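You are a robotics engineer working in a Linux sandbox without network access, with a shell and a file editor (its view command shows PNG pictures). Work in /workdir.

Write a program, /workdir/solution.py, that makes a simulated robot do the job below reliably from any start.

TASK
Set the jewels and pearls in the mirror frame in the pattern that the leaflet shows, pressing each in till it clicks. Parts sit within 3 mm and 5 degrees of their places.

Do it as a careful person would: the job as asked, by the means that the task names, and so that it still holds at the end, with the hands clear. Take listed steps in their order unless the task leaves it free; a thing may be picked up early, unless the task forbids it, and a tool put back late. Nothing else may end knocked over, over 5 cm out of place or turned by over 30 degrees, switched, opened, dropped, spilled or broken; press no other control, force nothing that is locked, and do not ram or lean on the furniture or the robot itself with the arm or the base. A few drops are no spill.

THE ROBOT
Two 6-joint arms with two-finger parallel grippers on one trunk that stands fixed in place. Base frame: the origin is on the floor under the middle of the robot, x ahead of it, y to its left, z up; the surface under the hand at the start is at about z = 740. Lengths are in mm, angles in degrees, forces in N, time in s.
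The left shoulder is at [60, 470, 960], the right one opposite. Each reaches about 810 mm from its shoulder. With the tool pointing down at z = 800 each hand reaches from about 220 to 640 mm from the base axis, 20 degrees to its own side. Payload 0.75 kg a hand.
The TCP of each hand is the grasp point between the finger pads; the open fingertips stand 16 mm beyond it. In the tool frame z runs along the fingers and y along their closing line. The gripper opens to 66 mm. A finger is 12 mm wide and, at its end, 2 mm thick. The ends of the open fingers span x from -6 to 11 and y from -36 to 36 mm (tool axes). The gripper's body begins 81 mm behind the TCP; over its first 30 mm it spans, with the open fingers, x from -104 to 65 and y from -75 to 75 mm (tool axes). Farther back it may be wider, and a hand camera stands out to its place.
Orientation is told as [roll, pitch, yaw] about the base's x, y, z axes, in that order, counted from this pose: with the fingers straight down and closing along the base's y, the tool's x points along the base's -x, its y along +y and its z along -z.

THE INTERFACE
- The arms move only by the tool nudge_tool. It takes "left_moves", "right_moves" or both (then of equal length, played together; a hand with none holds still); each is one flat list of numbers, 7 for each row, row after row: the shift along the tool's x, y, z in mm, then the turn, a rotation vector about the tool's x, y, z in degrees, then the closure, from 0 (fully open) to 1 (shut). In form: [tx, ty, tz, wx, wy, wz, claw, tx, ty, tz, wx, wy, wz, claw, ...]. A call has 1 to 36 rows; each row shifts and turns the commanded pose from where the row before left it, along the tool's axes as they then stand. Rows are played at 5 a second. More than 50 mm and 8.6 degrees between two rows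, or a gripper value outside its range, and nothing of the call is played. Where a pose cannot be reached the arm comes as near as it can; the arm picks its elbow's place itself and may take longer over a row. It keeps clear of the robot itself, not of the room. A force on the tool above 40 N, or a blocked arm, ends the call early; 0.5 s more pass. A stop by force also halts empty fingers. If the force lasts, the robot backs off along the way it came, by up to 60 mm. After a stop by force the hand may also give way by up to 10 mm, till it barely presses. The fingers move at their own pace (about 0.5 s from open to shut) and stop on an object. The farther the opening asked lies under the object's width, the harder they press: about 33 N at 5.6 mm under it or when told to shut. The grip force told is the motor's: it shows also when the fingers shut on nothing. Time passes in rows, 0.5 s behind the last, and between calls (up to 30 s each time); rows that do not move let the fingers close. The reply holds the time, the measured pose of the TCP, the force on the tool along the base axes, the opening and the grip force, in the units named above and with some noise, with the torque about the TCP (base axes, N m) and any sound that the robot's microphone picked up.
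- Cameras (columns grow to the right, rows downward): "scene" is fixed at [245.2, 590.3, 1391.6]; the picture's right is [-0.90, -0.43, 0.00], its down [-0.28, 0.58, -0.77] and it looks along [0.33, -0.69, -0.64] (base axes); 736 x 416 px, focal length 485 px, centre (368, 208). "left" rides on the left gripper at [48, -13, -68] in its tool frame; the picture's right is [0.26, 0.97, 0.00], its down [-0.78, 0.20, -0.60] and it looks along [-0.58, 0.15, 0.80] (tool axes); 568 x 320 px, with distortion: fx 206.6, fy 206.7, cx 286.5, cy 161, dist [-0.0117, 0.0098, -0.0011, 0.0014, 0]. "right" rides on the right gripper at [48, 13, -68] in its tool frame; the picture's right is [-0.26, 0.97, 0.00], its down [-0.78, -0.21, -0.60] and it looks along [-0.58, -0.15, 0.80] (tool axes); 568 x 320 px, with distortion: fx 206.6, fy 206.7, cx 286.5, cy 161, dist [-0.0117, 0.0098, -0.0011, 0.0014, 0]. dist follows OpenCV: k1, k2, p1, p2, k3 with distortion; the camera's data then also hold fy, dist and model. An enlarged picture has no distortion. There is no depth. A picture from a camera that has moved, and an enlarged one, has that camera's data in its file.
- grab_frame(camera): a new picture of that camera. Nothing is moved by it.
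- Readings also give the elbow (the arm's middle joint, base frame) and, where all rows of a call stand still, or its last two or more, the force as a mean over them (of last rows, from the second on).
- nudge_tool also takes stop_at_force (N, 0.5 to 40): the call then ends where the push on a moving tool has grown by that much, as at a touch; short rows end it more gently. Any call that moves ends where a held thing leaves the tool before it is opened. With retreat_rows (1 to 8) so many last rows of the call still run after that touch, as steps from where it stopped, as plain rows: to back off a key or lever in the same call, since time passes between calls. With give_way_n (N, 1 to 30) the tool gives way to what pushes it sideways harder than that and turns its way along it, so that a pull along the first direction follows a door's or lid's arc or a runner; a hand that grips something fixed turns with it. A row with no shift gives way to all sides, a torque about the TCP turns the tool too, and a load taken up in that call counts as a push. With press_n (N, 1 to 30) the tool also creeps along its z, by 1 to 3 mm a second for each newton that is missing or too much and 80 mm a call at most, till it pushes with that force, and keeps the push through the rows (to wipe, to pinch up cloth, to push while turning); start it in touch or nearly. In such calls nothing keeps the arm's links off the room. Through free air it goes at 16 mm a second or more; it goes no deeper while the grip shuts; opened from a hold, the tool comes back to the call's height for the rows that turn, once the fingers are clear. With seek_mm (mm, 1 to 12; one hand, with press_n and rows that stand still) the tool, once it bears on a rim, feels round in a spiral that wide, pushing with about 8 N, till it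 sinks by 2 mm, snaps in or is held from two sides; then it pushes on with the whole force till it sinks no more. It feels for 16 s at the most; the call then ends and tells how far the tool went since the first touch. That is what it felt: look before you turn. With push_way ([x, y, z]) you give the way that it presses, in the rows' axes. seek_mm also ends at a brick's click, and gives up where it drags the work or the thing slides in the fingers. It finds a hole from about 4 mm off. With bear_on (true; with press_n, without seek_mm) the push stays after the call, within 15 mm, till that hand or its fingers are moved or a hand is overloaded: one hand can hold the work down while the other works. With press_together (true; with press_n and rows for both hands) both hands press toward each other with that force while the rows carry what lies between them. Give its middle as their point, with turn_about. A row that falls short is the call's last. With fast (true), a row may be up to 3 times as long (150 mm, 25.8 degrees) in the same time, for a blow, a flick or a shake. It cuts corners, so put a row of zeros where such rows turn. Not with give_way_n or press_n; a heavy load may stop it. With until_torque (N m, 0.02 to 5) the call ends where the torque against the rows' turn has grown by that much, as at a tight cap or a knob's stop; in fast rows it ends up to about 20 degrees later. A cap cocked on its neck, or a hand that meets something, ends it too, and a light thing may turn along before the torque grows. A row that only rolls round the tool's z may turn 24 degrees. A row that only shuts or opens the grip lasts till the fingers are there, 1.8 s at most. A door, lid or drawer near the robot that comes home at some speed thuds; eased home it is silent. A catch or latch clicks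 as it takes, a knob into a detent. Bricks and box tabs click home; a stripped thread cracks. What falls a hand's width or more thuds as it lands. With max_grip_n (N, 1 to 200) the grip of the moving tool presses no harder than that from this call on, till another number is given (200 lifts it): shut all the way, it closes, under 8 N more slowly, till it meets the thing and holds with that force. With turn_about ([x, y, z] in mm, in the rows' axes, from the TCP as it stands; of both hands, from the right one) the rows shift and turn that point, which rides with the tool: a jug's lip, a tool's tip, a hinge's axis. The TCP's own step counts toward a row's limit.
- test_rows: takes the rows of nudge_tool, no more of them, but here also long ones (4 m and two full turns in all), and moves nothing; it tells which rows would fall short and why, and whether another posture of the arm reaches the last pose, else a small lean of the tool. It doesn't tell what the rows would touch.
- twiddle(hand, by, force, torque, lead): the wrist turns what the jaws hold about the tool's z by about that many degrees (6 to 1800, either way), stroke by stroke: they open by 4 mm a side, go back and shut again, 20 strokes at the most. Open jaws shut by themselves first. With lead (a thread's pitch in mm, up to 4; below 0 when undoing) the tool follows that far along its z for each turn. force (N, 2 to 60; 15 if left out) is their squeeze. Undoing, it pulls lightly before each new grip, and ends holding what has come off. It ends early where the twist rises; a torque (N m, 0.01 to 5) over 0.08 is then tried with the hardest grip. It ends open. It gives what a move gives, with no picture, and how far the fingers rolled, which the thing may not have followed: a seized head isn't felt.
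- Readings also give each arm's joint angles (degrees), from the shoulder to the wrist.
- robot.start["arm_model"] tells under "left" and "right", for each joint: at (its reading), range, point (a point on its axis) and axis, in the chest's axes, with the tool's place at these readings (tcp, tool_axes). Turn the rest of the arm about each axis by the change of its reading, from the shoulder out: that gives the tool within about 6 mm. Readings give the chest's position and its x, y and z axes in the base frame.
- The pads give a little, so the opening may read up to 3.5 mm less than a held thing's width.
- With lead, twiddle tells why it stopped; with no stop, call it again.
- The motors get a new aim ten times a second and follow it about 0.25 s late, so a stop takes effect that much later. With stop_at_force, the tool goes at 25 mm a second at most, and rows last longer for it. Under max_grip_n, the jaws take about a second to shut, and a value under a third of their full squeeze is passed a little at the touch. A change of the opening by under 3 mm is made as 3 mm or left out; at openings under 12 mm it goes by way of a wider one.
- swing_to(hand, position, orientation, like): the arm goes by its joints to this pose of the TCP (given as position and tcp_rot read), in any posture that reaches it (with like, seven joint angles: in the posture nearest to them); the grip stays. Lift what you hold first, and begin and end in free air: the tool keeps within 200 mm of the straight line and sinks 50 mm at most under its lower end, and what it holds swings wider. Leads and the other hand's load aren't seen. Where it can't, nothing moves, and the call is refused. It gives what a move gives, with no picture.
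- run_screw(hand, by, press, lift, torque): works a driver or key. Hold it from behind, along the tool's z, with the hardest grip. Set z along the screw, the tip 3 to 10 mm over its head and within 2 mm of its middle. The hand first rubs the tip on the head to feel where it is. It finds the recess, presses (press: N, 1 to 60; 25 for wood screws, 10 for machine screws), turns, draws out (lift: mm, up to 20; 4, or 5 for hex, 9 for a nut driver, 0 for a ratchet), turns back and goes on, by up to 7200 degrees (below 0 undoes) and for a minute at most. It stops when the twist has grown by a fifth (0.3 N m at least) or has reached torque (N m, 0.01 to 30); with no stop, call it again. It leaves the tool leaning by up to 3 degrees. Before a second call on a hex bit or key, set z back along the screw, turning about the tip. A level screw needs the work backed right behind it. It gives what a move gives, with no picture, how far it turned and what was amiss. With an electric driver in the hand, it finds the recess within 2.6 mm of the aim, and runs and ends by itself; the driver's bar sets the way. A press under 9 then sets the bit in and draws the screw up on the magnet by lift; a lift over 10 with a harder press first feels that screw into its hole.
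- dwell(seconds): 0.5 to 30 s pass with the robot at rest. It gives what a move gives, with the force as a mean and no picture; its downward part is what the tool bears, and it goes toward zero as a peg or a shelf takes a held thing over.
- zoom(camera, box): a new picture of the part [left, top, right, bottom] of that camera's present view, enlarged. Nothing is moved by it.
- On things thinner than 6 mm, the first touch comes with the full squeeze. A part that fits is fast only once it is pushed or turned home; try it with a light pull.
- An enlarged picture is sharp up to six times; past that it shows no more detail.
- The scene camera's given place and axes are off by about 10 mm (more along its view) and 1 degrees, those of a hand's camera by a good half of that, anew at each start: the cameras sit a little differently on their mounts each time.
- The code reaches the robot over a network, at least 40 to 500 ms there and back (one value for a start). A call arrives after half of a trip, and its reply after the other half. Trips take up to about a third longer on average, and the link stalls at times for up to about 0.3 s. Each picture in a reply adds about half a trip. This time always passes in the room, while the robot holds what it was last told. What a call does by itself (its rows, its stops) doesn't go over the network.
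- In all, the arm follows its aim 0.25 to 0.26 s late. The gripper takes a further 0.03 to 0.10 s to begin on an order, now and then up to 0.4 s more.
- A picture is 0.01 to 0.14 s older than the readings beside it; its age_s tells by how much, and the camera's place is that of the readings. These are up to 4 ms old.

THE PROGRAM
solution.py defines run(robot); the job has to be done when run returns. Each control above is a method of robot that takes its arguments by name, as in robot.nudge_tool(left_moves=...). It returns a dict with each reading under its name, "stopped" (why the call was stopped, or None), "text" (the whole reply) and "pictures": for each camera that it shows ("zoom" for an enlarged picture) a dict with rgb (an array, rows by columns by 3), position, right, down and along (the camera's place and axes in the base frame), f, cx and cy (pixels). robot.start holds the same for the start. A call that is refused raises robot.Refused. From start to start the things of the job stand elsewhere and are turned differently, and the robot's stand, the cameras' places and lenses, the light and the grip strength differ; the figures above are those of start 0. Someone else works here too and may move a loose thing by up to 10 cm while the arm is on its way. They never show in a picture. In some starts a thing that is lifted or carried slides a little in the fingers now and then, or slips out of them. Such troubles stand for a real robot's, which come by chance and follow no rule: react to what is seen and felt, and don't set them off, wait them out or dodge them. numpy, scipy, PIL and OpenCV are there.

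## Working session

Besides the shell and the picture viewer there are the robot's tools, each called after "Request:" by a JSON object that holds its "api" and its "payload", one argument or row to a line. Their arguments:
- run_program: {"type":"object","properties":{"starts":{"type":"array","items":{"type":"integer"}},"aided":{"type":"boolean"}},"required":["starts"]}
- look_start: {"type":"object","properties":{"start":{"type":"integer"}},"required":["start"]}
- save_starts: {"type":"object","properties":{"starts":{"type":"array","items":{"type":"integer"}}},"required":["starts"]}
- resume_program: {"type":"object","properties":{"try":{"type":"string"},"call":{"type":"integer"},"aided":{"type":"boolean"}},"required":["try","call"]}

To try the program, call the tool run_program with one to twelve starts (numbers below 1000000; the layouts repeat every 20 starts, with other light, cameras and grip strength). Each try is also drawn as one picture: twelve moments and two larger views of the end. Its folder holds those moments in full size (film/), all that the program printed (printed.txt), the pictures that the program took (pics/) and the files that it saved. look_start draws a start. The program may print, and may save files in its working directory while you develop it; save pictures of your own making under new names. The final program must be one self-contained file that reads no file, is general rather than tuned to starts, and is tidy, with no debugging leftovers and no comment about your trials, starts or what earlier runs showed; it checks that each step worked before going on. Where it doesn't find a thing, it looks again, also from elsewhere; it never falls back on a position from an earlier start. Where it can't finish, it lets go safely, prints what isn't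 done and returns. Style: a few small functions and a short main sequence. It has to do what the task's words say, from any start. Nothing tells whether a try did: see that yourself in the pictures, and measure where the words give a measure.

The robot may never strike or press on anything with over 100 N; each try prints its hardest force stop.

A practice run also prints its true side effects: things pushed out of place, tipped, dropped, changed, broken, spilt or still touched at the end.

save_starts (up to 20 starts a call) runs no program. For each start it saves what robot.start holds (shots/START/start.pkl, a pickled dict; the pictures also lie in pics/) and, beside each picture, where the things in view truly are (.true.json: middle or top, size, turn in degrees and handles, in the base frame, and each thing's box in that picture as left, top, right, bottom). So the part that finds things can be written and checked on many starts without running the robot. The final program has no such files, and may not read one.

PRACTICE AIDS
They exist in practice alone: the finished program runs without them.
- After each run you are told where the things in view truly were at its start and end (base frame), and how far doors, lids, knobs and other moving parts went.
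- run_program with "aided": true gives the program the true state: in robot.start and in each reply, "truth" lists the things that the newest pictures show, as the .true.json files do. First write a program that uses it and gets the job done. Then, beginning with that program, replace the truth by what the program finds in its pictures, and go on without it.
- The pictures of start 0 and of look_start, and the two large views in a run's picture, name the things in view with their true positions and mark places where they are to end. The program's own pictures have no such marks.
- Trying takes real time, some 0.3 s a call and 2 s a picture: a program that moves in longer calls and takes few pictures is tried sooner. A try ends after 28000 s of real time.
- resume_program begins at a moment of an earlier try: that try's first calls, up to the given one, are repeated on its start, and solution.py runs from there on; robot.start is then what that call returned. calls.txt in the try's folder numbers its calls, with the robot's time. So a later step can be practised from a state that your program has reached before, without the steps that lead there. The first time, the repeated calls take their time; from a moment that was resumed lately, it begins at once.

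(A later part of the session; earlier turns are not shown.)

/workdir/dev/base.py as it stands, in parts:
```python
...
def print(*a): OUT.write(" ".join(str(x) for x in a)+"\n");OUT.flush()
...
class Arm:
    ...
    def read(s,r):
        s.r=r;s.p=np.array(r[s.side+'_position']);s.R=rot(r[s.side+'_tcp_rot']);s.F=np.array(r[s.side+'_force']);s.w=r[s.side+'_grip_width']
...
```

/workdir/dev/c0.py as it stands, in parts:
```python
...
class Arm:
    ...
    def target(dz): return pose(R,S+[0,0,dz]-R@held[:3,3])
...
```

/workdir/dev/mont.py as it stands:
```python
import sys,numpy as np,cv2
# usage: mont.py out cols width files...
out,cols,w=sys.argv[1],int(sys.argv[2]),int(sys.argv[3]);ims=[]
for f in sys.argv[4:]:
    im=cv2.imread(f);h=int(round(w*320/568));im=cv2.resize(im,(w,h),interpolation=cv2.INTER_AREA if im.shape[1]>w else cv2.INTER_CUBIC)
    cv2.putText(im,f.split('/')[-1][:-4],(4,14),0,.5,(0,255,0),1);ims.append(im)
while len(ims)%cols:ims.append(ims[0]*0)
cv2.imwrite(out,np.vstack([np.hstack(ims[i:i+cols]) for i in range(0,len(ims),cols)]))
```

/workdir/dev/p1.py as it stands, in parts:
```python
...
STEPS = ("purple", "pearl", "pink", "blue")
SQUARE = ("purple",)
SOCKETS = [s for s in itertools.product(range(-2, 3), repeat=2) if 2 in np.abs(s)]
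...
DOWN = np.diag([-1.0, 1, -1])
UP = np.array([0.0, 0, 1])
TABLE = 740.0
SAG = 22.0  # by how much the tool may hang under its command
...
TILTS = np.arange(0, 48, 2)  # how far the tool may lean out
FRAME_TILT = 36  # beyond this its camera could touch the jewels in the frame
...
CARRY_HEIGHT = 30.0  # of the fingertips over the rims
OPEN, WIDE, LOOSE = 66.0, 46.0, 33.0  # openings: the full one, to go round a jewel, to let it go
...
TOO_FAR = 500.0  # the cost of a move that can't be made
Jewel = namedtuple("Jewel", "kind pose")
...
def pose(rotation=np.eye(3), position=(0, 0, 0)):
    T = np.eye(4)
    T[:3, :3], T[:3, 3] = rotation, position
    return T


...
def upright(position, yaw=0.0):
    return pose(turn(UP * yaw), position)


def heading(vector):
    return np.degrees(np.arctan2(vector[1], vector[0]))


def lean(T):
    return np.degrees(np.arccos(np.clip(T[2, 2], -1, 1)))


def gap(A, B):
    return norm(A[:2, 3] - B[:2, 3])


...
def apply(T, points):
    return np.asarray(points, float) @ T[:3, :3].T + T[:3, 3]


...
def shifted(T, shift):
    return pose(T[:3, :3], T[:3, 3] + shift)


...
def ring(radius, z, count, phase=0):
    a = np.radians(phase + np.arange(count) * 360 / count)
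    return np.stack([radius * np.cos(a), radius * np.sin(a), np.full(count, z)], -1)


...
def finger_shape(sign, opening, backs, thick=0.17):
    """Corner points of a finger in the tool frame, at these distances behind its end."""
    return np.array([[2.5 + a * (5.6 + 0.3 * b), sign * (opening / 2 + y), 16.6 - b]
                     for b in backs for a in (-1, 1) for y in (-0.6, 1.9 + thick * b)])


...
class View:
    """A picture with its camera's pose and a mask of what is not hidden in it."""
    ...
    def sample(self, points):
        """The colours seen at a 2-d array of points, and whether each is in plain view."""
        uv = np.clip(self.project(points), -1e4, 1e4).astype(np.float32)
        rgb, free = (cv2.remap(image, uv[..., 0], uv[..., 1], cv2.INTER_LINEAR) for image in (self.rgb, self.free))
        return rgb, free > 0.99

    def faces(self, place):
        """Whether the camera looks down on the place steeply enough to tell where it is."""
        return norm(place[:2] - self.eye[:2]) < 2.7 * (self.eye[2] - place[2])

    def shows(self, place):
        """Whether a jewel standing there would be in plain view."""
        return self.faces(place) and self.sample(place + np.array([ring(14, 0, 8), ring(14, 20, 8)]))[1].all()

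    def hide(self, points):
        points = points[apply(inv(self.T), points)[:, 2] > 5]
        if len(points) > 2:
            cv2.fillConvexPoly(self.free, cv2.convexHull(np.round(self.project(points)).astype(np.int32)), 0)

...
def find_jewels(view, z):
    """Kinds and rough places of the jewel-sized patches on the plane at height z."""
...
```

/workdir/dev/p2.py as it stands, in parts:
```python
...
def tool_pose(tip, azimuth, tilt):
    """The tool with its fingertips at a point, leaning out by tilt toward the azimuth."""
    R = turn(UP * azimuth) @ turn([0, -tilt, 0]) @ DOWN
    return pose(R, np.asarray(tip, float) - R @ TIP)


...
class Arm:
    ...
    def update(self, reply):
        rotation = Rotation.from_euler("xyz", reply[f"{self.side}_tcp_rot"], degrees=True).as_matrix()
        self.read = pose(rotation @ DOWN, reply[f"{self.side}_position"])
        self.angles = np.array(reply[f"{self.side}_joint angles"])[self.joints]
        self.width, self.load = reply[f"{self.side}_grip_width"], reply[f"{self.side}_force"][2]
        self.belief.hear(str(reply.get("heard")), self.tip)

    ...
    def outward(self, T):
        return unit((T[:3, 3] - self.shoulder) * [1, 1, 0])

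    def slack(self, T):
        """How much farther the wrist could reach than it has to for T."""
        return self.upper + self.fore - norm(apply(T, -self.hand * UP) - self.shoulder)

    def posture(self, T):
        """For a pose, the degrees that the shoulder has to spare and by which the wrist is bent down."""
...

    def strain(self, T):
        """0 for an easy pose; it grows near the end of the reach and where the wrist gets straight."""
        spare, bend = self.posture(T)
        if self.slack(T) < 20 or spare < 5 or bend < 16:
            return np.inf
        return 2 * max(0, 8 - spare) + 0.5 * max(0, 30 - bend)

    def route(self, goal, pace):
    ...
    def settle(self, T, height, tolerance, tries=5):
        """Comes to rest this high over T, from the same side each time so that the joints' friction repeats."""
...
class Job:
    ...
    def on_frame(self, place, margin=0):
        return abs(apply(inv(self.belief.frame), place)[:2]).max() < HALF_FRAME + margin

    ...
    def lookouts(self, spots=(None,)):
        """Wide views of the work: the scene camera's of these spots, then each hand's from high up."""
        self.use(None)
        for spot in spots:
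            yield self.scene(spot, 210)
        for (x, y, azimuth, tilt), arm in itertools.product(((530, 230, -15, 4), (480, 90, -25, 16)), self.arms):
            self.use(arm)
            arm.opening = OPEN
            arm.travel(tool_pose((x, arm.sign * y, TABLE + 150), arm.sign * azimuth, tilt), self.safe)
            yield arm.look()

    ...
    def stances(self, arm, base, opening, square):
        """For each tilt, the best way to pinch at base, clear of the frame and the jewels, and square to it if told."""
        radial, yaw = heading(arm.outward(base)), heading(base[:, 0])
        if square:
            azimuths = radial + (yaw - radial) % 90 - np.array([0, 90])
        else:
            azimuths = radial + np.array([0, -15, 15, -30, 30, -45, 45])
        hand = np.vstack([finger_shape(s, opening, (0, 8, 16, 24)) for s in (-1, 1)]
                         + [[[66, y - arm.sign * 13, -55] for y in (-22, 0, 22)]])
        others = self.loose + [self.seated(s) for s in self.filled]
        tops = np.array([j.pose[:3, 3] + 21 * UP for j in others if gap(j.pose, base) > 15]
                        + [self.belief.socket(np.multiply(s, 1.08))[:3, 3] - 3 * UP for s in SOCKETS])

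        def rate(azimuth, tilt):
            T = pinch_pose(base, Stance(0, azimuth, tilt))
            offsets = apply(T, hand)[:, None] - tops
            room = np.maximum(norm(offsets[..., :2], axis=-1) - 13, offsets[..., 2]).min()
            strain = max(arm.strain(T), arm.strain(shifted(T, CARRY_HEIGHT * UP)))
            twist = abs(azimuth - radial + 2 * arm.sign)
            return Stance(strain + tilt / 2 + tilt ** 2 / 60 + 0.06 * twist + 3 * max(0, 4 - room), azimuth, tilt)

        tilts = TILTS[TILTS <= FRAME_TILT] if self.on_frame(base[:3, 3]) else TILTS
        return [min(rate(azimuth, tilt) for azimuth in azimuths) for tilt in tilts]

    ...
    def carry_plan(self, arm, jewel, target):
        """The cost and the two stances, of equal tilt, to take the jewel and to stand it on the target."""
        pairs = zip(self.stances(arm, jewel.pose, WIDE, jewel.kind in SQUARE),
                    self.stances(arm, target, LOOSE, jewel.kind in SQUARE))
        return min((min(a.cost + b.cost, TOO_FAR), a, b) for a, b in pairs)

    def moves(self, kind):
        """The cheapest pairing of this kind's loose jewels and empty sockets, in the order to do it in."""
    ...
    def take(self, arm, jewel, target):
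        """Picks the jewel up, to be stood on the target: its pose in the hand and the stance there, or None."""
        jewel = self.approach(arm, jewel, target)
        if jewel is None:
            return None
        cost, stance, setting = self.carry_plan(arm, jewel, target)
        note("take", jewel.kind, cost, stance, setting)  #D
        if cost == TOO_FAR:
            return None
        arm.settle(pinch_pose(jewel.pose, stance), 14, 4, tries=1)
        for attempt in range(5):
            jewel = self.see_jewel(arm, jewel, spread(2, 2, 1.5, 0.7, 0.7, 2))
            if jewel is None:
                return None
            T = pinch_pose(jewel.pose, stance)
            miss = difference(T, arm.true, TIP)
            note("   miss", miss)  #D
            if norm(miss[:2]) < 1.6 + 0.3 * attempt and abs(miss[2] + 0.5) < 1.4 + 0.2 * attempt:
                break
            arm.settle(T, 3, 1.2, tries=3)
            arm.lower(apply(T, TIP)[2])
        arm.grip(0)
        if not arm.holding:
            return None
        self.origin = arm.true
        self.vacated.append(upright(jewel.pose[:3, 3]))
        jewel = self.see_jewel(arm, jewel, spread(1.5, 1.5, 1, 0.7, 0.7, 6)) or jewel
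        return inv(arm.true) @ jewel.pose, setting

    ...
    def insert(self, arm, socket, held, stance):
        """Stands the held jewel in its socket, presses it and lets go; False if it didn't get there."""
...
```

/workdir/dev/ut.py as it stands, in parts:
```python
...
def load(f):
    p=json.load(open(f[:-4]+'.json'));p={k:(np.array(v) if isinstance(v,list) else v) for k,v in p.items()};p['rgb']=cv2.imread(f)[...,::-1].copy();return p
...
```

```bash
cd /workdir; cat dev/off.py; cat dev/t_aside.py; cat dev/m39.py | head -50; ls runs/028_start214/pics | head -12; ls runs/028_start214/pics | wc -l; cat runs/028_start214/pics/$(ls runs/028_start214/pics | grep json | sed -n 20p)
```

```text
# offline helpers: load code + stored fits
import pickle,sys,numpy as np,os,glob,time
os.chdir('/workdir/tmp')
exec(open('/workdir/dev/p1.py').read()+open('/workdir/dev/p2.py').read())
def note(*a): pass
np.set_printoptions(precision=1,suppress=True,linewidth=200,legacy='1.25')
def fits(folder):
    for f in sorted(glob.glob(f'/workdir/runs/{folder}/fits*.pkl')):
        for e in pickle.load(open(f,'rb')): yield e
def mkview(e):
    rgb=cv2.imdecode(e['png'],1)
    v=View(dict(rgb=rgb,f=e['f'],cx=e['centre'][0]+.5,cy=e['centre'][1]+.5),e['T'])
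    v.free=np.unpackbits(e['free'])[:rgb.shape[0]*rgb.shape[1]].reshape(rgb.shape[:2]).astype(np.float32); v.tool=e['tool']
    return v
def draw(v,F,jew=(),name='a.png'):
    im=(v.raw*(0.7+0.3*v.free[...,None])).astype(np.uint8)
    pts=[(u,(255,0,0)) for o in (-1,1) for u in v.project(apply(F,RIMS[0]+o*RIMS[1]))] if F is not None else []
    for k,T in jew: pts+=[(u,(0,255,0)) for u in v.project(outline(v,apply(T,SHAPES[k]))[0])]
    for u,c in pts:
        u=np.round(u).astype(int)
        if 0<=u[0]<im.shape[1] and 0<=u[1]<im.shape[0]: im[u[1],u[0]]=c
    cv2.imwrite(name,im[...,::-1])

_set_jewels, _press, _home = Job.set_jewels, Job.press, Job.press_home
def _test(self, leave=()):
    global TILTS
    if leave:
        j = min((j for j in self.loose if j.kind == 'pearl'), key=lambda j: norm(j.pose[:2, 3] - [615, 155]))
        self.vacated.append(upright((675, 190, self.ground))); TILTS = np.array([42])
        note('!relay', self.lay_aside(j), truth(self.robot, None, None)); TILTS = np.arange(0, 48, 2); self.vacated = [upright(j.pose[:3, 3])]
        Job.press = lambda s, arm, contact, socket, limit: None if socket in _SKIP and _SKIP.pop(_SKIP.index(socket)) else _press(s, arm, contact, socket, limit)
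    _set_jewels(self, leave)
_SKIP = [(2, -2)] * 4 + [(2, 1)] * 4 + [(-1, 2)] + [(-2, 1)] * 4
Job.set_jewels = _test
# how much the jewel's place in the hand changed between pick-up and aiming
import glob,re,sys,numpy as np
A=[]
for run in sys.argv[1:]:
  for d in sorted(glob.glob(f'/workdir/runs/{run}_start*')):
    seq=None
    for l in open(d+'/out.txt'):
        if l.startswith('====='): seq=None; head=l.strip()
        if l.startswith('.grip') and 'w 2' in l and seq is None: seq=[]
        if l.startswith('   jewel') and seq is not None: seq.append(np.array([float(x) for x in re.search(r'in hand \[(.*?)\]',l).group(1).split()]))
        if l.startswith('   pressed') and seq and len(seq)>1:
            s=np.array(seq); A.append((np.linalg.norm(np.diff(s,axis=0),axis=1).max(),d[-12:],head[:40],s.round(1).tolist())); seq=None
print(len(A),np.percentile([a[0] for a in A],[50,90,99,100]))
for a in sorted(A,key=lambda a:-a[0])[:12]: print(round(a[0],1),*a[1:])
print()
for a in A:
    s=np.array(a[3]); dz=np.diff(s[:,2])
    if dz.max()>1.8: print(*a[1:3],dz.round(1))
000_left.json
000_left.png
000_right.json
000_right.png
000_scene.json
000_scene.png
002_zoom.json
002_zoom.png
005_zoom.json
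005_zoom.png
008_zoom.json
008_zoom.png
248
{"position": [417.9, 61.8, 878.9], "right": [0.5596, 0.8287, 0.0136], "down": [0.6323, -0.4375, 0.6393], "along": [0.5358, -0.3492, -0.7688], "f": 205.4, "cx": 285.6, "cy": 160.1, "age_s": 0.136}
```

```bash
cd /workdir; cat > dev/m40.py <<'E'
# reach map: where can a jewel be taken at all
exec(open('/workdir/dev/off.py').read())
class R: pass
def mkjob(k):
    r=R(); r.start=pickle.load(open(f'/workdir/shots/{k}/start.pkl','rb')); j=Job(r)
    j.belief.x[:4]=489,2,763,0
    PAT={(2,2):'purple',(2,1):'pearl',(2,0):'pink',(2,-1):'pearl',(2,-2):'purple',(-2,2):'purple',(-2,1):'blue',(-2,0):'pearl',(-2,-1):'blue',(-2,-2):'purple'}
    for s in (2,-2): PAT.update({(1,s):'blue',(0,s):'pearl',(-1,s):'pink'})
    j.pattern=PAT; return j
if __name__=='__main__':
  for k in range(20):
    j=mkjob(k); print(k,[ (a.shoulder,a.upper+a.fore,a.hand,round(a.lowest,1)) for a in j.arms])
  j=mkjob(14)
  for kind in ('purple','pearl'):
    print(kind); print('     ',*['%4d'%x for x in range(600,730,10)])
    for y in range(330,40,-20):
        row=[]
        for x in range(600,730,10):
            st=[s for s in j.stances(j.arms[0],upright((x,y,749),0),WIDE,kind=='purple') if s.cost<400]
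            row.append('%4d'%st[0].tilt if st else '   -')
        print('%5d'%y,*row)
E
python3 dev/m40.py
```

```text
0 [(array([ 59.9, 470. , 959.9]), 605.8354223173623, 199.7221319733995, 8.8), (array([  59.9, -470. ,  959.9]), 605.8933476147139, 199.73787823044475, 8.8)]
1 [(array([ 59.9, 469.9, 959.7]), 605.8251588160927, 199.7246855048219, 8.8), (array([  59.9, -470.1,  959.7]), 605.779649591621, 199.7256618464437, 8.8)]
2 [(array([ 59.9, 469.9, 960.1]), 605.8339767156881, 199.728265400769, 8.8), (array([  59.9, -470.1,  960.1]), 605.9199135251155, 199.82254627543904, 8.8)]
3 [(array([ 59.9, 470.1, 960. ]), 605.8969921019657, 199.8231468073706, 8.8), (array([  59.9, -469.9,  960. ]), 605.8033939883076, 199.72866594457597, 8.8)]
4 [(array([ 60.1, 469.9, 960. ]), 605.8704215537456, 199.8246731512402, 8.8), (array([  60.1, -470.1,  960. ]), 605.8570865007434, 199.72428495303222, 8.8)]
5 [(array([ 59.9, 470.1, 960. ]), 605.8878815710458, 199.7250359869789, 8.8), (array([  59.9, -469.9,  960. ]), 605.8470661100027, 199.7212807890036, 8.8)]
6 [(array([ 59.9, 469.9, 959.8]), 605.8708824385974, 199.722282182034, 8.8), (array([  59.9, -470.1,  959.8]), 605.7981535593217, 199.72205686903993, 8.8)]
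7 [(array([ 60. , 469.9, 960. ]), 605.803286385401, 199.81934340798935, 8.8), (array([  60. , -470.1,  960. ]), 605.8070851102106, 199.8242727998778, 8.8)]
8 [(array([ 60. , 470.1, 959.9]), 605.8101676216047, 199.723158396817, 8.8), (array([  60. , -469.9,  959.9]), 605.8614264264957, 199.72323350076206, 8.8)]
9 [(array([ 60.1, 469.9, 960. ]), 605.8439929779506, 199.8265247658578, 8.8), (array([  60.1, -470.1,  960. ]), 605.7800712843847, 199.7276645835524, 8.8)]
10 [(array([ 60.2, 470. , 960. ]), 605.9362043208995, 199.7904402117379, 8.8), (array([  60.2, -470. ,  960. ]), 605.7638792977564, 199.7300928753602, 8.8)]
11 [(array([ 60. , 469.9, 960.1]), 605.7633219757217, 199.77822704188767, 8.8), (array([  60. , -470.1,  960.1]), 605.9167973297976, 199.72047967096418, 8.8)]
12 [(array([ 60.1, 470. , 960.2]), 605.8846970499901, 199.7210554748798, 8.8), (array([  60.1, -470. ,  960.2]), 605.894338150139, 199.82114502724676, 8.8)]
13 [(array([ 60. , 470.2, 959.9]), 605.8225834427524, 199.7256618464438, 8.8), (array([  60. , -469.8,  959.9]), 605.8275113440222, 199.72728907187414, 8.8)]
14 [(array([ 59.8, 470. , 959.9]), 605.8039353008378, 199.81964367899366, 8.8), (array([  59.8, -470. ,  959.9]), 605.8150219689901, 199.72375922758908, 8.8)]
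15 [(array([ 60.1, 470. , 960. ]), 605.8362470592976, 199.72002904065462, 8.8), (array([  60.1, -470. ,  960. ]), 605.8441210649082, 199.7291666232051, 8.8)]
16 [(array([ 59.9, 470. , 960. ]), 605.8801024617519, 199.82324689585062, 8.8), (array([  59.9, -470. ,  960. ]), 605.8374431322392, 199.72693859367087, 8.8)]
17 [(array([ 59.9, 469.9, 960. ]), 605.8844861010563, 199.72668825172067, 8.8), (array([  59.9, -470.1,  960. ]), 605.8440469474169, 199.72826540076878, 8.8)]
18 [(array([ 60.1, 470. , 959.9]), 605.8095095575694, 199.72596225829034, 8.8), (array([  60.1, -470. ,  959.9]), 605.8362168715896, 199.7276645835524, 8.8)]
19 [(array([ 59.7, 469.9, 960. ]), 605.8860317587839, 199.82114502724676, 8.8), (array([  59.7, -470.1,  960. ]), 605.9041783751986, 199.7253614341453, 8.8)]
purple
       600  610  620  630  640  650  660  670  680  690  700  710  720
  330    0    0    0    2    6    8   10   14   16   20   22   24   28
  310    0    0    0    4    6   10   12   16   18   20   24   26   30
  290    0    0    2    6    8   12   14   16   20   22   26   28   32
  270    0    2    4    8   10   14   16   18   22   24   28   30   34
  250    0    4    6   10   12   16   18   20   24   26   30   34   38
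  230    4    6   10   12   14   18   20   24   26   30   32   36   42
  210    6   10   12   14   18   20   24   26   28   32   36   42    -
  190   10   12   14   18   20   24   26   30   32   36   42    -    -
  170   12   16   18   20   24   26   30   34   38   42    -    -    -
  150   16   18   22   24   28   30   34   38   44    -    -    -    -
  130   20   22   26   28   32   36   40    -    -    -    -    -    -
  110   24   26   30   34   38   44    -    -    -    -    -    -    -
   90   28   32   36   42    -    -    -    -    -    -    -    -    -
   70   36   40    -    -    -    -    -    -    -    -    -    -    -
   50    -    -    -    -    -    -    -    -    -    -    -    -    -
pearl
       600  610  620  630  640  650  660  670  680  690  700  710  720
  330    0    0    0    2    6    8   10   14   16   18   22   24   28
  310    0    0    2    4    6   10   12   14   18   20   22   26   28
  290    0    0    2    6    8   10   14   16   18   22   24   28   30
  270    0    2    4    8   10   12   16   18   20   24   26   28   32
  250    2    4    6   10   12   14   18   20   22   24   28   30   34
  230    4    6    8   12   14   16   20   22   24   26   30   34   36
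  210    6    8   10   14   16   18   22   24   26   30   32   36   40
  190    8   10   14   16   18   22   24   26   28   32   36   40   44
  170   12   14   16   18   22   24   26   28   32   36   38   44    -
  150   14   16   18   22   24   26   28   32   36   38   44    -    -
  130   16   20   22   24   26   28   32   36   40   44    -    -    -
  110   20   22   24   26   30   32   36   40   44    -    -    -    -
   90   24   26   28   30   34   36   40   44    -    -    -    -    -
   70   26   28   32   34   38   42   46    -    -    -    -    -    -
   50   30   32   36   40   44    -    -    -    -    -    -    -    -
```

```bash
cd /workdir; cat > dev/m41.py <<'E'
exec(open('/workdir/dev/off.py').read())
import json
d='/workdir/runs/'+sys.argv[1]; first=int(sys.argv[2])
T={int(l.split()[0]):l.split()[1] for l in open(d+'/calls.txt')}
for f in sorted(glob.glob(d+'/pics/*.json')):
    n=int(os.path.basename(f)[:3])
    if n<first or 'true' in f: continue
    p=json.load(open(f)); p['rgb']=cv2.imread(f[:-4]+'png')[...,::-1]
    v=View(p); wide=p['f']<230 or p['position'][2]>1200
    out=[(k[:3],*pl[:2].round().astype(int).tolist()) for k,pl in find_jewels(v,749) if v.faces(pl) and k=='pink'] if wide else ''
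    print(os.path.basename(f)[:-5],np.round(p['position']),int(p['f']),out)
E
python3 dev/m41.py 028_start211 0 | tail -135 | awk 'NR<=135'
```

```text
368_zoom [543. 288. 820.] 505 
370_zoom [544. 288. 820.] 525 
375_zoom [504.  77. 845.] 395 
376_zoom [504.  77. 845.] 205 []
383_zoom [500.  75. 839.] 395 
389_zoom [500.  74. 839.] 395 
395_zoom [501.  76. 837.] 394 
398_zoom [499.  77. 836.] 393 
412_zoom [499. 226. 895.] 205 []
413_zoom [499. 227. 895.] 644 
415_zoom [500. 225. 862.] 608 
418_zoom [501. 224. 836.] 501 
420_zoom [501. 224. 836.] 533 
426_zoom [368.  16. 866.] 402 
427_zoom [368.  16. 866.] 205 []
430_zoom [363.  19. 855.] 398 
444_zoom [493. 279. 899.] 205 []
445_zoom [493. 279. 899.] 671 
448_zoom [503. 278. 859.] 586 
452_zoom [503. 281. 834.] 501 
455_zoom [503. 280. 836.] 497 
457_zoom [503. 280. 836.] 526 
462_zoom [440.  96. 865.] 402 
463_zoom [440.  96. 865.] 205 []
468_zoom [435.  95. 852.] 391 
482_zoom [430. 276. 895.] 205 [('pin', 488, 264)]
483_zoom [430. 276. 896.] 654 
485_zoom [439. 283. 861.] 597 
490_zoom [437. 282. 838.] 501 
492_zoom [437. 282. 838.] 529 
498_zoom [398.  94. 864.] 405 
499_zoom [398.  94. 864.] 205 [('pin', 455, 48)]
505_zoom [395.  97. 855.] 405 
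511_zoom [396.  96. 856.] 405 
516_zoom [395.  96. 853.] 405 
532_zoom [ 414. -388.  875.] 205 [('pin', 490, -284), ('pin', 550, -295)]
533_zoom [ 414. -388.  875.] 754 
535_zoom [ 447. -356.  824.] 552 
540_zoom [ 323. -516. 1518.] 937 [('pin', 452, 93)]
541_zoom [ 323. -516. 1518.] 1089 [('pin', 454, 95)]
542_zoom [ 323. -516. 1518.] 831 [('pin', 452, 93), ('pin', 562, -302)]
544_zoom [479. 223. 990.] 205 []
548_zoom [ 476. -232.  994.] 205 [('pin', 530, -290)]
551_zoom [419.  96. 978.] 205 []
554_zoom [ 412. -108.  988.] 205 [('pin', 508, -286)]
556_zoom [ 507. -294.  905.] 205 [('pin', 544, -294)]
557_zoom [ 507. -293.  905.] 676 
559_zoom [ 510. -295.  860.] 602 
565_zoom [ 507. -298.  842.] 538 
569_zoom [ 510. -298.  845.] 547 
571_zoom [ 510. -298.  845.] 571 
577_zoom [ 417. -106.  872.] 437 
578_zoom [ 417. -106.  872.] 205 [('pin', 466, -83)]
584_zoom [ 413. -107.  863.] 440 
588_zoom [ 415. -107.  865.] 440 
601_zoom [ 323. -516. 1518.] 937 [('pin', 452, 93), ('pin', 463, -79)]
602_zoom [ 323. -516. 1518.] 1089 [('pin', 453, 93)]
603_zoom [ 323. -516. 1518.] 831 [('pin', 452, 93), ('pin', 463, -78)]
606_zoom [478. 224. 988.] 205 []
609_zoom [ 475. -232.  993.] 205 []
612_zoom [418.  99. 977.] 205 [('pin', 461, -132)]
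615_zoom [ 412. -109.  986.] 205 []
617_zoom [ 323. -516. 1518.] 937 [('pin', 452, 93), ('pin', 463, -78)]
618_zoom [ 323. -516. 1518.] 1089 [('pin', 453, 93)]
619_zoom [ 323. -516. 1518.] 831 [('pin', 452, 93), ('pin', 463, -78)]
621_zoom [477. 221. 990.] 205 []
624_zoom [ 476. -233.  994.] 205 []
627_zoom [418. 102. 978.] 205 [('pin', 460, -131)]
630_zoom [ 413. -110.  987.] 205 []
633_zoom [ 323. -516. 1518.] 937 [('pin', 452, 93), ('pin', 463, -78)]
634_zoom [ 323. -516. 1518.] 1089 [('pin', 453, 93)]
635_zoom [ 323. -516. 1518.] 831 [('pin', 452, 93), ('pin', 463, -78)]
637_zoom [480. 220. 991.] 205 []
640_zoom [ 478. -232.  995.] 205 []
643_zoom [420.  98. 975.] 205 [('pin', 461, -131)]
646_zoom [ 412. -107.  988.] 205 []
648_zoom [ 323. -516. 1518.] 937 [('pin', 452, 93), ('pin', 463, -78)]
649_zoom [ 323. -516. 1518.] 1089 [('pin', 453, 93)]
650_zoom [ 323. -516. 1518.] 831 [('pin', 452, 93), ('pin', 463, -79)]
652_zoom [480. 218. 989.] 205 []
655_zoom [ 476. -233.  995.] 205 []
658_zoom [420.  99. 978.] 205 [('pin', 461, -132)]
662_zoom [ 414. -109.  987.] 205 []
664_zoom [ 323. -516. 1518.] 937 [('pin', 452, 93), ('pin', 463, -78)]
665_zoom [ 323. -516. 1518.] 1089 [('pin', 453, 93)]
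666_zoom [ 323. -516. 1518.] 831 [('pin', 452, 93), ('pin', 463, -79)]
668_zoom [478. 221. 987.] 205 []
671_zoom [ 480. -233.  996.] 205 []
674_zoom [419.  98. 978.] 205 [('pin', 461, -132)]
677_zoom [ 414. -108.  988.] 205 []
679_zoom [ 323. -516. 1518.] 937 [('pin', 452, 93), ('pin', 463, -78)]
680_zoom [ 323. -516. 1518.] 1089 [('pin', 453, 93)]
681_zoom [ 323. -516. 1518.] 831 [('pin', 452, 93), ('pin', 463, -78)]
683_zoom [484. 221. 989.] 205 []
686_zoom [ 480. -233.  994.] 205 []
689_zoom [416.  99. 975.] 205 [('pin', 458, -130)]
693_zoom [ 412. -109.  986.] 205 [('pin', 453, 93)]
695_zoom [ 323. -516. 1518.] 937 [('pin', 452, 93), ('pin', 463, -78)]
696_zoom [ 323. -516. 1518.] 1089 [('pin', 453, 93)]
697_zoom [ 323. -516. 1518.] 831 [('pin', 452, 93), ('pin', 463, -79)]
699_zoom [481. 222. 988.] 205 []
702_zoom [ 474. -232.  993.] 205 []
705_zoom [418.  97. 974.] 205 [('pin', 459, -130)]
708_zoom [ 415. -108.  985.] 205 []
710_zoom [ 323. -516. 1518.] 937 [('pin', 452, 93), ('pin', 463, -78)]
711_zoom [ 323. -516. 1518.] 1089 [('pin', 453, 93)]
712_zoom [ 323. -516. 1518.] 831 [('pin', 452, 93), ('pin', 463, -78)]
714_zoom [483. 221. 987.] 205 []
717_zoom [ 477. -232.  996.] 205 []
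720_zoom [418.  97. 975.] 205 [('pin', 459, -130)]
723_zoom [ 414. -112.  988.] 205 []
726_zoom [ 323. -516. 1518.] 937 [('pin', 452, 93), ('pin', 463, -78)]
727_zoom [ 323. -516. 1518.] 1089 [('pin', 453, 93)]
728_zoom [ 323. -516. 1518.] 831 [('pin', 452, 93), ('pin', 463, -78)]
730_zoom [485. 220. 986.] 205 []
733_zoom [ 476. -233.  996.] 205 []
736_zoom [419.  98. 976.] 205 [('pin', 460, -131)]
739_zoom [ 416. -109.  989.] 205 []
741_zoom [ 323. -516. 1518.] 937 [('pin', 452, 93), ('pin', 463, -78)]
742_zoom [ 323. -516. 1518.] 1089 [('pin', 453, 93)]
743_zoom [ 323. -516. 1518.] 831 [('pin', 452, 93), ('pin', 463, -78)]
745_zoom [481. 222. 989.] 205 []
748_zoom [ 477. -231.  993.] 205 []
751_zoom [418. 101. 973.] 205 [('pin', 459, -131)]
754_zoom [ 411. -109.  985.] 205 [('pin', 451, 89)]
756_zoom [ 323. -516. 1518.] 937 [('pin', 452, 93), ('pin', 463, -78)]
757_zoom [ 323. -516. 1518.] 1089 [('pin', 453, 93)]
758_zoom [ 323. -516. 1518.] 831 [('pin', 452, 93), ('pin', 463, -78)]
760_zoom [484. 222. 987.] 205 []
764_zoom [ 477. -235.  994.] 205 []
767_zoom [420. 101. 978.] 205 [('pin', 460, -131)]
770_zoom [ 411. -110.  989.] 205 [('pin', 452, 92)]
774_zoom [348.  39. 893.] 205 [('pin', 442, 63)]
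803_zoom [448.  46. 905.] 205 [('pin', 500, 33), ('pin', 515, -153)]
805_zoom [458.  38. 860.] 205 [('pin', 508, -150)]
```

```bash
cd /workdir; p=runs/028_start211/pics; python3 dev/mont.py tmp/a.png 2 640 $p/603_zoom.png $p/609_zoom.png $p/615_zoom.png $p/535_zoom.png
```

```text
(no output)
```

View /workdir/tmp/a.png

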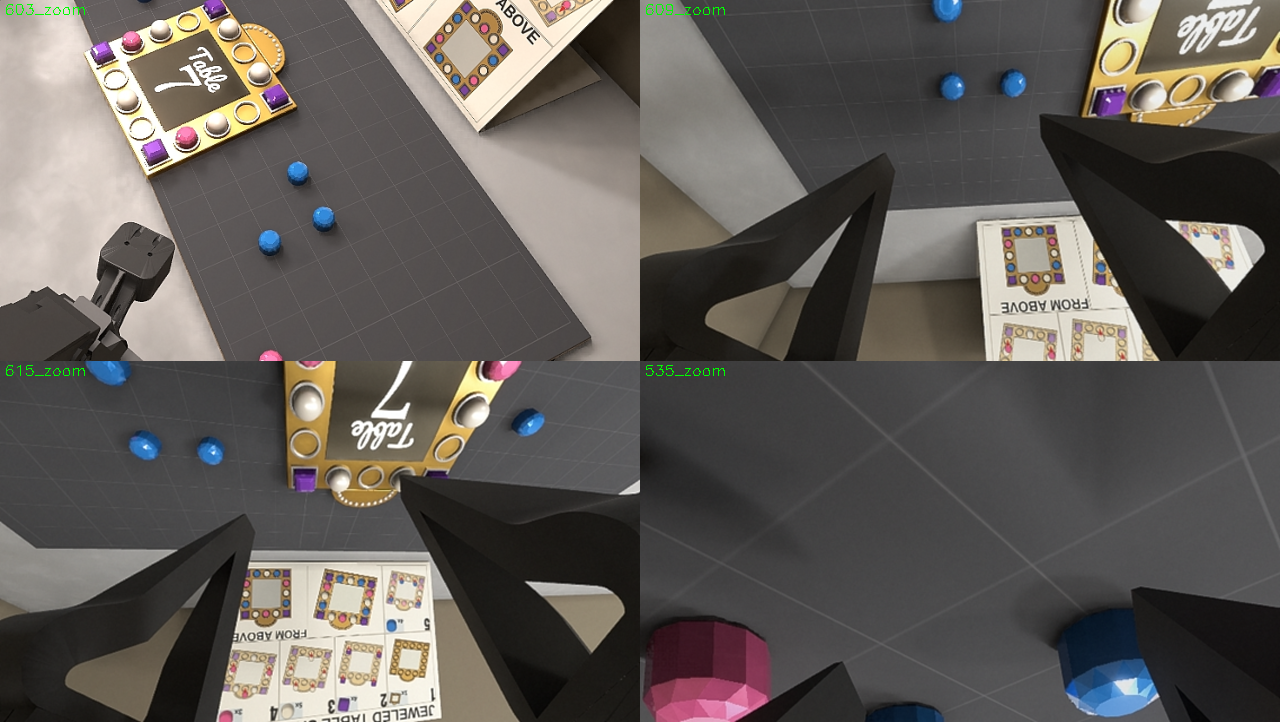

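```bash
cd /workdir; cat > dev/m42.py <<'E'
# coverage of the hand lookouts
import sys; sys.path.insert(0,'/workdir/dev')
exec(open('/workdir/dev/m40.py').read().split("if __name__")[0])
j=mkjob(11)
def cover(spots):
    views=[]
    for (x,y,az,tilt,h) in spots:
        for arm in j.arms:
            T=tool_pose((x,arm.sign*y,TABLE+h),arm.sign*az,tilt)
            v=View(arm.camera,T@arm.mount)
            for sign in (-1,1):
                v.hide(apply(T,finger_shape(sign,66,range(0,80,6)))); v.hide(apply(T,finger_shape(sign,66,range(46,80,6),0.42)))
            views.append(v)
            if arm.sign>0: print((x,y,az,tilt,h),'strain',arm.strain(shifted(T,SAG*UP)),'slack %.0f'%arm.slack(T),np.round(arm.posture(T)))
    print('    ',*['%3d'%x for x in range(320,760,20)])
    for y in range(480,-10,-30):
        print('%4d'%y,*['%3s'%(sum(v.shows(np.array([x,y,749.])) for v in views) or '.') for x in range(320,760,20)])
cover(eval(sys.argv[1]))
E
python3 dev/m42.py "[(530,230,-15,4,150),(480,90,-25,16,150)]"; python3 dev/m42.py "[(530,230,-15,4,150),(370,310,0,0,150),(480,90,-25,16,150),(540,350,0,0,150),(360,130,-15,0,150)]"
```

```text
(530, 230, -15, 4, 150) strain 0.0 slack 65 [33. 75.]
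(480, 90, -25, 16, 150) strain 0.0 slack 71 [34. 62.]
     320 340 360 380 400 420 440 460 480 500 520 540 560 580 600 620 640 660 680 700 720 740
 480   .   .   .   .   .   .   .   .   .   .   .   .   1   1   1   1   1   1   1   .   .   .
 450   .   .   .   .   .   .   .   .   .   .   .   1   1   1   1   1   1   1   1   .   .   .
 420   .   .   .   .   .   .   .   .   .   .   1   1   1   1   1   1   1   1   .   .   .   1
 390   .   .   .   .   .   .   .   .   .   .   1   1   1   1   1   1   1   .   .   1   1   1
 360   .   .   .   .   .   .   .   .   .   .   1   1   1   1   1   1   .   1   1   1   1   1
 330   .   .   .   .   .   .   .   .   .   .   1   1   1   1   2   1   1   1   1   1   1   1
 300   .   .   .   .   .   .   .   .   .   .   1   1   2   2   2   1   1   1   1   2   2   1
 270   .   .   .   .   .   .   .   .   .   .   2   2   2   2   2   2   2   2   2   2   1   1
 240   .   .   .   .   .   .   .   .   .   .   2   2   2   2   2   2   2   2   1   1   1   1
 210   .   .   .   .   .   .   .   .   1   1   2   2   2   2   2   2   2   1   1   1   1   1
 180   .   .   .   .   .   .   .   .   1   2   2   2   2   2   2   2   1   1   1   1   1   1
 150   .   .   .   .   .   .   .   1   1   2   3   2   2   1   1   .   1   1   1   1   1   1
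 120   .   .   .   .   .   .   .   1   1   2   3   2   2   1   1   1   1   .   1   2   3   3
  90   .   .   .   .   .   .   .   1   1   2   3   2   2   1   1   1   1   1   2   2   2   3
  60   .   .   .   .   .   .   .   1   2   2   3   2   2   1   1   1   2   2   2   2   2   2
  30   .   .   .   .   .   .   .   .   2   2   3   2   3   1   2   2   2   2   2   2   2   2
   0   .   .   .   .   .   .   .   .   2   2   4   4   4   2   2   2   2   2   2   2   2   2
(530, 230, -15, 4, 150) strain 0.0 slack 65 [33. 75.]
(370, 310, 0, 0, 150) strain 0.0 slack 222 [63. 61.]
(480, 90, -25, 16, 150) strain 0.0 slack 71 [34. 62.]
(540, 350, 0, 0, 150) strain 0.0 slack 83 [37. 76.]
(360, 130, -15, 0, 150) strain 0.0 slack 124 [46. 70.]
     320 340 360 380 400 420 440 460 480 500 520 540 560 580 600 620 640 660 680 700 720 740
 480   1   1   1   1   1   1   .   .   1   2   2   2   2   2   1   2   2   2   2   1   2   2
 450   1   1   1   1   1   1   .   .   2   2   2   2   3   3   2   2   2   3   3   2   2   2
 420   1   1   1   1   1   .   1   1   1   2   4   3   3   3   3   3   3   3   2   2   2   3
 390   1   1   1   1   2   2   2   2   2   3   3   3   3   3   3   3   3   2   2   3   3   3
 360   .   1   2   2   2   2   2   2   2   2   3   3   3   3   3   3   2   3   3   3   3   3
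 330   .   2   2   2   2   2   2   2   2   1   3   3   3   3   4   3   3   3   3   3   3   3
 300   .   2   2   2   2   2   2   2   1   1   3   3   4   4   3   2   2   3   3   4   4   3
 270   .   1   2   2   2   2   2   1   1   1   3   4   4   4   3   3   3   3   3   3   2   2
 240   .   1   2   2   2   1   .   .   .   .   2   3   4   4   3   3   3   3   3   3   3   3
 210   .   1   1   2   2   2   .   .   1   1   2   2   4   4   4   3   3   2   3   3   3   3
 180   .   1   1   2   2   2   1   1   2   3   3   3   4   4   4   4   2   2   2   2   2   2
 150   .   1   1   2   2   2   2   2   2   3   4   3   4   3   3   2   2   2   2   2   2   2
 120   .   1   1   1   2   2   2   2   2   3   4   3   3   2   3   3   2   1   2   3   4   4
  90   .   2   2   2   2   2   2   2   2   3   4   3   3   2   2   2   2   2   3   4   4   5
  60   .   2   2   2   .   .   1   3   3   3   4   3   3   2   2   2   3   4   4   4   4   4
  30   .   2   2   2   .   .   .   .   2   3   4   3   4   2   4   4   4   4   4   4   4   4
   0   .   2   2   2   .   .   .   .   2   2   4   4   6   4   4   4   4   4   4   4   4   4
```

```bash
cd /workdir; cat > dev/m43.py <<'E'
import sys; sys.path.insert(0,'/workdir/dev')
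exec(open('/workdir/dev/m40.py').read().split("if __name__")[0])
j=mkjob(11)
G=np.array([[x,y,749.] for x in range(360,740,15) for y in range(0,470,15)])
def seen(spot):
    x,y,az,tilt,h=spot; out=np.zeros(len(G),int)
    for arm in j.arms:
        T=tool_pose((x,arm.sign*y,TABLE+h),arm.sign*az,tilt)
        if arm.strain(shifted(T,SAG*UP))>0 or arm.slack(T)<45: return None
        v=View(arm.camera,T@arm.mount)
        for sign in (-1,1):
            v.hide(apply(T,finger_shape(sign,66,range(0,80,6)))); v.hide(apply(T,finger_shape(sign,66,range(46,80,6),0.42)))
        P=G[:,None]+np.vstack([ring(24,0,8),ring(24,20,8)])
        out+=v.sample(P)[1].all(1)&(norm(G[:,:2]-v.eye[:2],axis=1)<1.3*(v.eye[2]-749))
    return out
C={}
for s in itertools.product(range(320,600,40),range(90,450,40),(-30,-15,0),(0,15),(150,)):
    r=seen(s)
    if r is not None: C[s]=r
print(len(C))
keys=list(C); M=np.array([C[k] for k in keys])
rng=np.random.default_rng(0)
def score(c): return (c>0).mean(-1)+0.1*(c>1).mean(-1)
for n in (3,4,5):
    best=(0,None)
    for t in range(30):
        sel=list(rng.choice(len(keys),n))
        for it in range(3*n):
            i=it%n; base=M[sel].sum(0)-M[sel[i]]; sel[i]=score(base+M).argmax()
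        sc=score(M[sel].sum(0))
        if sc>best[0]: best=(sc,sel[:])
    c=M[best[1]].sum(0); print(n,(c>0).mean().round(3),(c>1).mean().round(3),[keys[i] for i in best[1]])
c=sum(seen(s) for s in [(530,230,-15,4,150),(480,90,-25,16,150)]); print((c>0).mean())
E
python3 dev/m43.py
```

```text
336
3 0.793 0.242 [(480, 210, 0, 0, 150), (520, 210, -30, 0, 150), (400, 90, 0, 0, 150)]
4 0.905 0.371 [(400, 90, -15, 0, 150), (520, 210, -30, 0, 150), (520, 250, 0, 0, 150), (360, 210, -15, 0, 150)]
5 0.946 0.511 [(520, 250, -30, 0, 150), (400, 90, -15, 0, 150), (520, 330, 0, 0, 150), (520, 130, -30, 15, 150), (360, 210, -15, 0, 150)]
0.453125
```

```bash
cd /workdir; cp dev/p2.py dev/p2_028.py; cp dev/p1.py dev/p1_028.py; cat > dev/m44.py <<'E'
# share of moved jewels for which there is no plan
exec(open('/workdir/dev/m40.py').read().split("if __name__")[0])
from multiprocessing import Pool
S=[('purple',485,215),('pearl',615,-235),('pink',485,275),('pearl',615,275),('purple',550,155),('blue',550,-175),('blue',485,155),('pearl',550,275),('pearl',550,215),('pink',550,-295),('pink',485,-295),('purple',615,-295),('blue',550,-235),('pearl',615,155),('blue',485,-235),('purple',615,215)]
def case(seed):
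    rng=np.random.default_rng(seed); j=mkjob(14)
    while True:
        i=rng.integers(16); k,x,y=S[i]; a=rng.uniform(0,2*np.pi); r=rng.uniform(60,100)
        p=np.array([x+r*np.cos(a),y+r*np.sin(a),749])
        rest=[Jewel(kk,upright((xx,yy,749))) for n,(kk,xx,yy) in enumerate(S) if n!=i and STEPS.index(kk)>=STEPS.index(k)]
        if 405<p[0]<720 and not j.on_frame(p,20) and all(norm(p[:2]-o.pose[:2,3])>35 for o in rest): break
    jew=Jewel(k,upright(p,rng.uniform(-25,25))); j.loose=rest+[jew]
    j.filled={s for s in SOCKETS if STEPS.index(j.pattern[s])<STEPS.index(k)}
    j.vacated=[upright((xx,yy,749)) for kk,xx,yy in S if STEPS.index(kk)<STEPS.index(k)]
    j.misses=[Jewel(k,upright((x,y,749)))]
    m=j.moves(k)
    if m[-1].cost<TOO_FAR: return 'direct',k,p,max(mm.cost for mm in m)
    bad=m[-1].jewel
    spots=[T for T in j.vacated+[q.pose for q in j.misses] if not j.on_frame(T[:3,3],40) and all(gap(T,q.pose)>45 for q in j.loose)]
    c=min(((*j.carry_plan(a,bad,T),T[:2,3]) for T in spots for a in j.arms),key=lambda o:o[0],default=(TOO_FAR,))
    return ('relay' if c[0]<TOO_FAR else 'FAIL'),k,p,c[0],bad is jew,heading(jew.pose[:,0]),c[1:]
if __name__=='__main__':
    with Pool(os.cpu_count()) as P: R=P.map(case,range(int(sys.argv[1])))
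    print(Counter(r[0] for r in R))
    for r in R:
        if r[0]!='direct': print(r[0],r[1],r[2][:2].round(),round(r[3]),r[4],round(r[5]),*[('az%.0f t%d c%.0f'%(s.azimuth,s.tilt,s.cost) if isinstance(s,Stance) else s) for s in r[6]])
E
nproc; time OMP_NUM_THREADS=1 python3 dev/m44.py 400
```

```text
2
Counter({'direct': 391, 'relay': 6, 'FAIL': 3})
relay purple [688. 160.] 95 True -14 az-14 t38 c48 az0 t38 c47 [615. 215.]
FAIL pearl [713. 154.] 500 True -15 az-71 t0 cinf az-31 t0 c0 [485. 215.]
relay pearl [645.  70.] 101 True 19 az-34 t40 c52 az0 t40 c49 [615. 155.]
relay purple [707. 179.] 104 True -19 az-19 t40 c53 az0 t40 c51 [615. 215.]
relay pearl [674. 124.] 93 True 24 az-29 t38 c48 az-60 t38 c45 [615. 155.]
relay pearl [711. 183.] 102 True 18 az-24 t40 c53 az0 t40 c49 [615. 155.]
relay purple [669. 152.] 129 True 7 az7 t46 c66 az0 t46 c63 [615. 215.]
FAIL purple [705. 194.] 500 True 8 az-82 t0 cinf az-90 t0 cinf [615. 215.]
FAIL pearl [665.  70.] 500 True 12 az-78 t0 cinf az-31 t0 c0 [485. 215.]
real	4m58.819s
user	9m39.471s
sys	0m0.353s
```

```bash
cd /workdir; cat > dev/m45.py <<'E'
# at far picks: shoulder's spare for the true pose against that of the lowest command
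exec(open('/workdir/dev/m40.py').read().split("if __name__")[0])
j=mkjob(14); A={a.side:a for a in j.arms}; D=[]
for d in sorted(glob.glob('/workdir/runs/02[1-9]_start*/log.pkl')):
    L=pickle.load(open(d,'rb'))
    for n,e in enumerate(L):
        if e['tag']=='grip' and 12<e['r'][e['side']+'_grip_width']<28:
            a=A[e['side']]; tilt=lean(e['true']@pose(DOWN))
            st=a.posture(e['true'])[0]
            if st<9:
                sc=min(a.posture(q['cmd'])[0] for q in L[n-4:n+1] if q['side']==e['side'])
                D.append((tilt,st,sc-st,70-e['r'][e['side']+'_joint angles'][1]-st,a.slack(e['true']),min(a.slack(q['cmd']) for q in L[n-4:n+1] if q['side']==e['side'])-a.slack(e['true'])))
D=np.array(D); print(len(D))
for lo,hi in ((0,15),(15,25),(25,33),(33,50)):
    m=(D[:,0]>=lo)&(D[:,0]<hi)
    if m.any(): print(lo,hi,m.sum(),'spare',np.percentile(D[m,1],[0,50,100]),'cmd-true',np.percentile(D[m,2],[0,5,50,95]),'joint-true',np.percentile(D[m,3],[0,5,50,95]),'slack',np.percentile(D[m,4],[0,50]),np.percentile(D[m,5],[0,5,50]))
E
python3 dev/m45.py; grep -l 'out of reach' runs/02[1-9]*/out.txt | wc -l; grep -h 'out of reach' runs/02[1-9]*/out.txt | cut -c1-330 | head
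```

```text
14
0 15 8 spare [7.1 8.2 8.6] cmd-true [-1.2 -0.8  0.1  1.3] joint-true [-1.1 -0.9 -0.   0.5] slack [20.6 23.4] [-2.2 -1.5  0.5]
25 33 4 spare [6.7 7.7 8.5] cmd-true [-0.7 -0.7 -0.4  0.2] joint-true [-0.2 -0.2 -0.2 -0. ] slack [21.6 25.1] [-1.6 -1.5 -0.8]
33 50 2 spare [5.1 7.  8.9] cmd-true [0.1 0.1 0.2 0.3] joint-true [-0.8 -0.8 -0.5 -0.3] slack [24.6 27.6] [-1.8 -1.6 -0.3]
0
```

```bash
cd /workdir; python3 - <<'E'
p='dev/p2.py'; s=open(p).read()
def rep(a,b):
    global s
    assert s.count(a)==1,(s.count(a),a); s=s.replace(a,b)
rep('''    def strain(self, T):
        """0 for an easy pose; it grows near the end of the reach and where the wrist gets straight."""
        spare, bend = self.posture(T)
        if self.slack(T) < 20 or spare < 5 or bend < 16:
            return np.inf
        return 2 * max(0, 8 - spare) + 0.5 * max(0, 30 - bend)
''','''    def strain(self, T, pressing=True):
        """0 for an easy pose; it grows near the end of the reach and where the wrist gets straight."""
        spare, bend = self.posture(T)
        if self.slack(T) < (20 if pressing else 14) or spare < (5 if pressing else 2) or bend < 16:
            return np.inf
        return 2 * max(0, 8 - spare) + 0.5 * max(0, 30 - bend) + 10 * max(0, 5 - spare, 10 - self.slack(T) / 2)
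''')
rep('''        radial, yaw = heading(arm.outward(base)), heading(base[:, 0])
''','''        radial, yaw, on_frame = heading(arm.outward(base)), heading(base[:, 0]), self.on_frame(base[:3, 3])
''')
rep('''            strain = max(arm.strain(T), arm.strain(shifted(T, CARRY_HEIGHT * UP)))
''','''            strain = max(arm.strain(T, on_frame), arm.strain(shifted(T, CARRY_HEIGHT * UP), on_frame))
''')
rep('''        tilts = TILTS[TILTS <= FRAME_TILT] if self.on_frame(base[:3, 3]) else TILTS
''','''        tilts = TILTS[TILTS <= FRAME_TILT] if on_frame else TILTS
''')
rep('''        """The cost and the two stances, of equal tilt, to take the jewel and to stand it on the target."""
        pairs = zip(self.stances(arm, jewel.pose, WIDE, jewel.kind in SQUARE),
                    self.stances(arm, target, LOOSE, jewel.kind in SQUARE))
''','''        """The cost and the two stances, of equal tilt, to take the jewel and to stand it on the target."""
        square = jewel.kind in SQUARE and any(self.on_frame(T[:3, 3]) for T in (jewel.pose, target))
        pairs = zip(self.stances(arm, jewel.pose, WIDE, square),
                    self.stances(arm, target, LOOSE, square and self.on_frame(target[:3, 3])))
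''')
rep('''        if cost == TOO_FAR:
            return None
        arm.settle(''','''        if cost == TOO_FAR:
            self.loose.append(jewel)
            return None
        arm.settle(''')
rep('''        for (x, y, azimuth, tilt), arm in itertools.product(((530, 230, -15, 4), (480, 90, -25, 16)), self.arms):
''','''        for (x, y, azimuth, tilt), arm in itertools.product(LOOKOUTS, self.arms):
''')
open(p,'w').write(s)
E
cat > /tmp/m43b.py <<'E'
exec(open('/workdir/dev/m43.py').read().split("for n in (3,4,5)")[0])
fixed=sum(seen(s) for s in [(530,230,-15,4,150),(480,90,-25,16,150)])
for n in (3,4):
    best=(0,None)
    for t in range(30):
        sel=list(rng.choice(len(keys),n))
        for it in range(3*n):
            i=it%n; base=fixed+M[sel].sum(0)-M[sel[i]]; sel[i]=score(base+M).argmax()
        sc=score(fixed+M[sel].sum(0))
        if sc>best[0]: best=(sc,sel[:])
    c=fixed+M[best[1]].sum(0); print(n,(c>0).mean().round(3),(c>1).mean().round(3),[keys[i] for i in best[1]])
E
sed -i 's/^TILTS = np.arange/LOOKOUTS = ((530, 230, -15, 4), (480, 90, -25, 16))\nTILTS = np.arange/' dev/p1.py; python3 /tmp/m43b.py
```

```text
336
3 0.918 0.469 [(480, 330, 0, 0, 150), (320, 250, -15, 15, 150), (400, 130, 0, 0, 150)]
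4 0.956 0.593 [(480, 410, -15, 0, 150), (400, 130, 0, 0, 150), (560, 170, -30, 15, 150), (320, 250, -15, 15, 150)]
```

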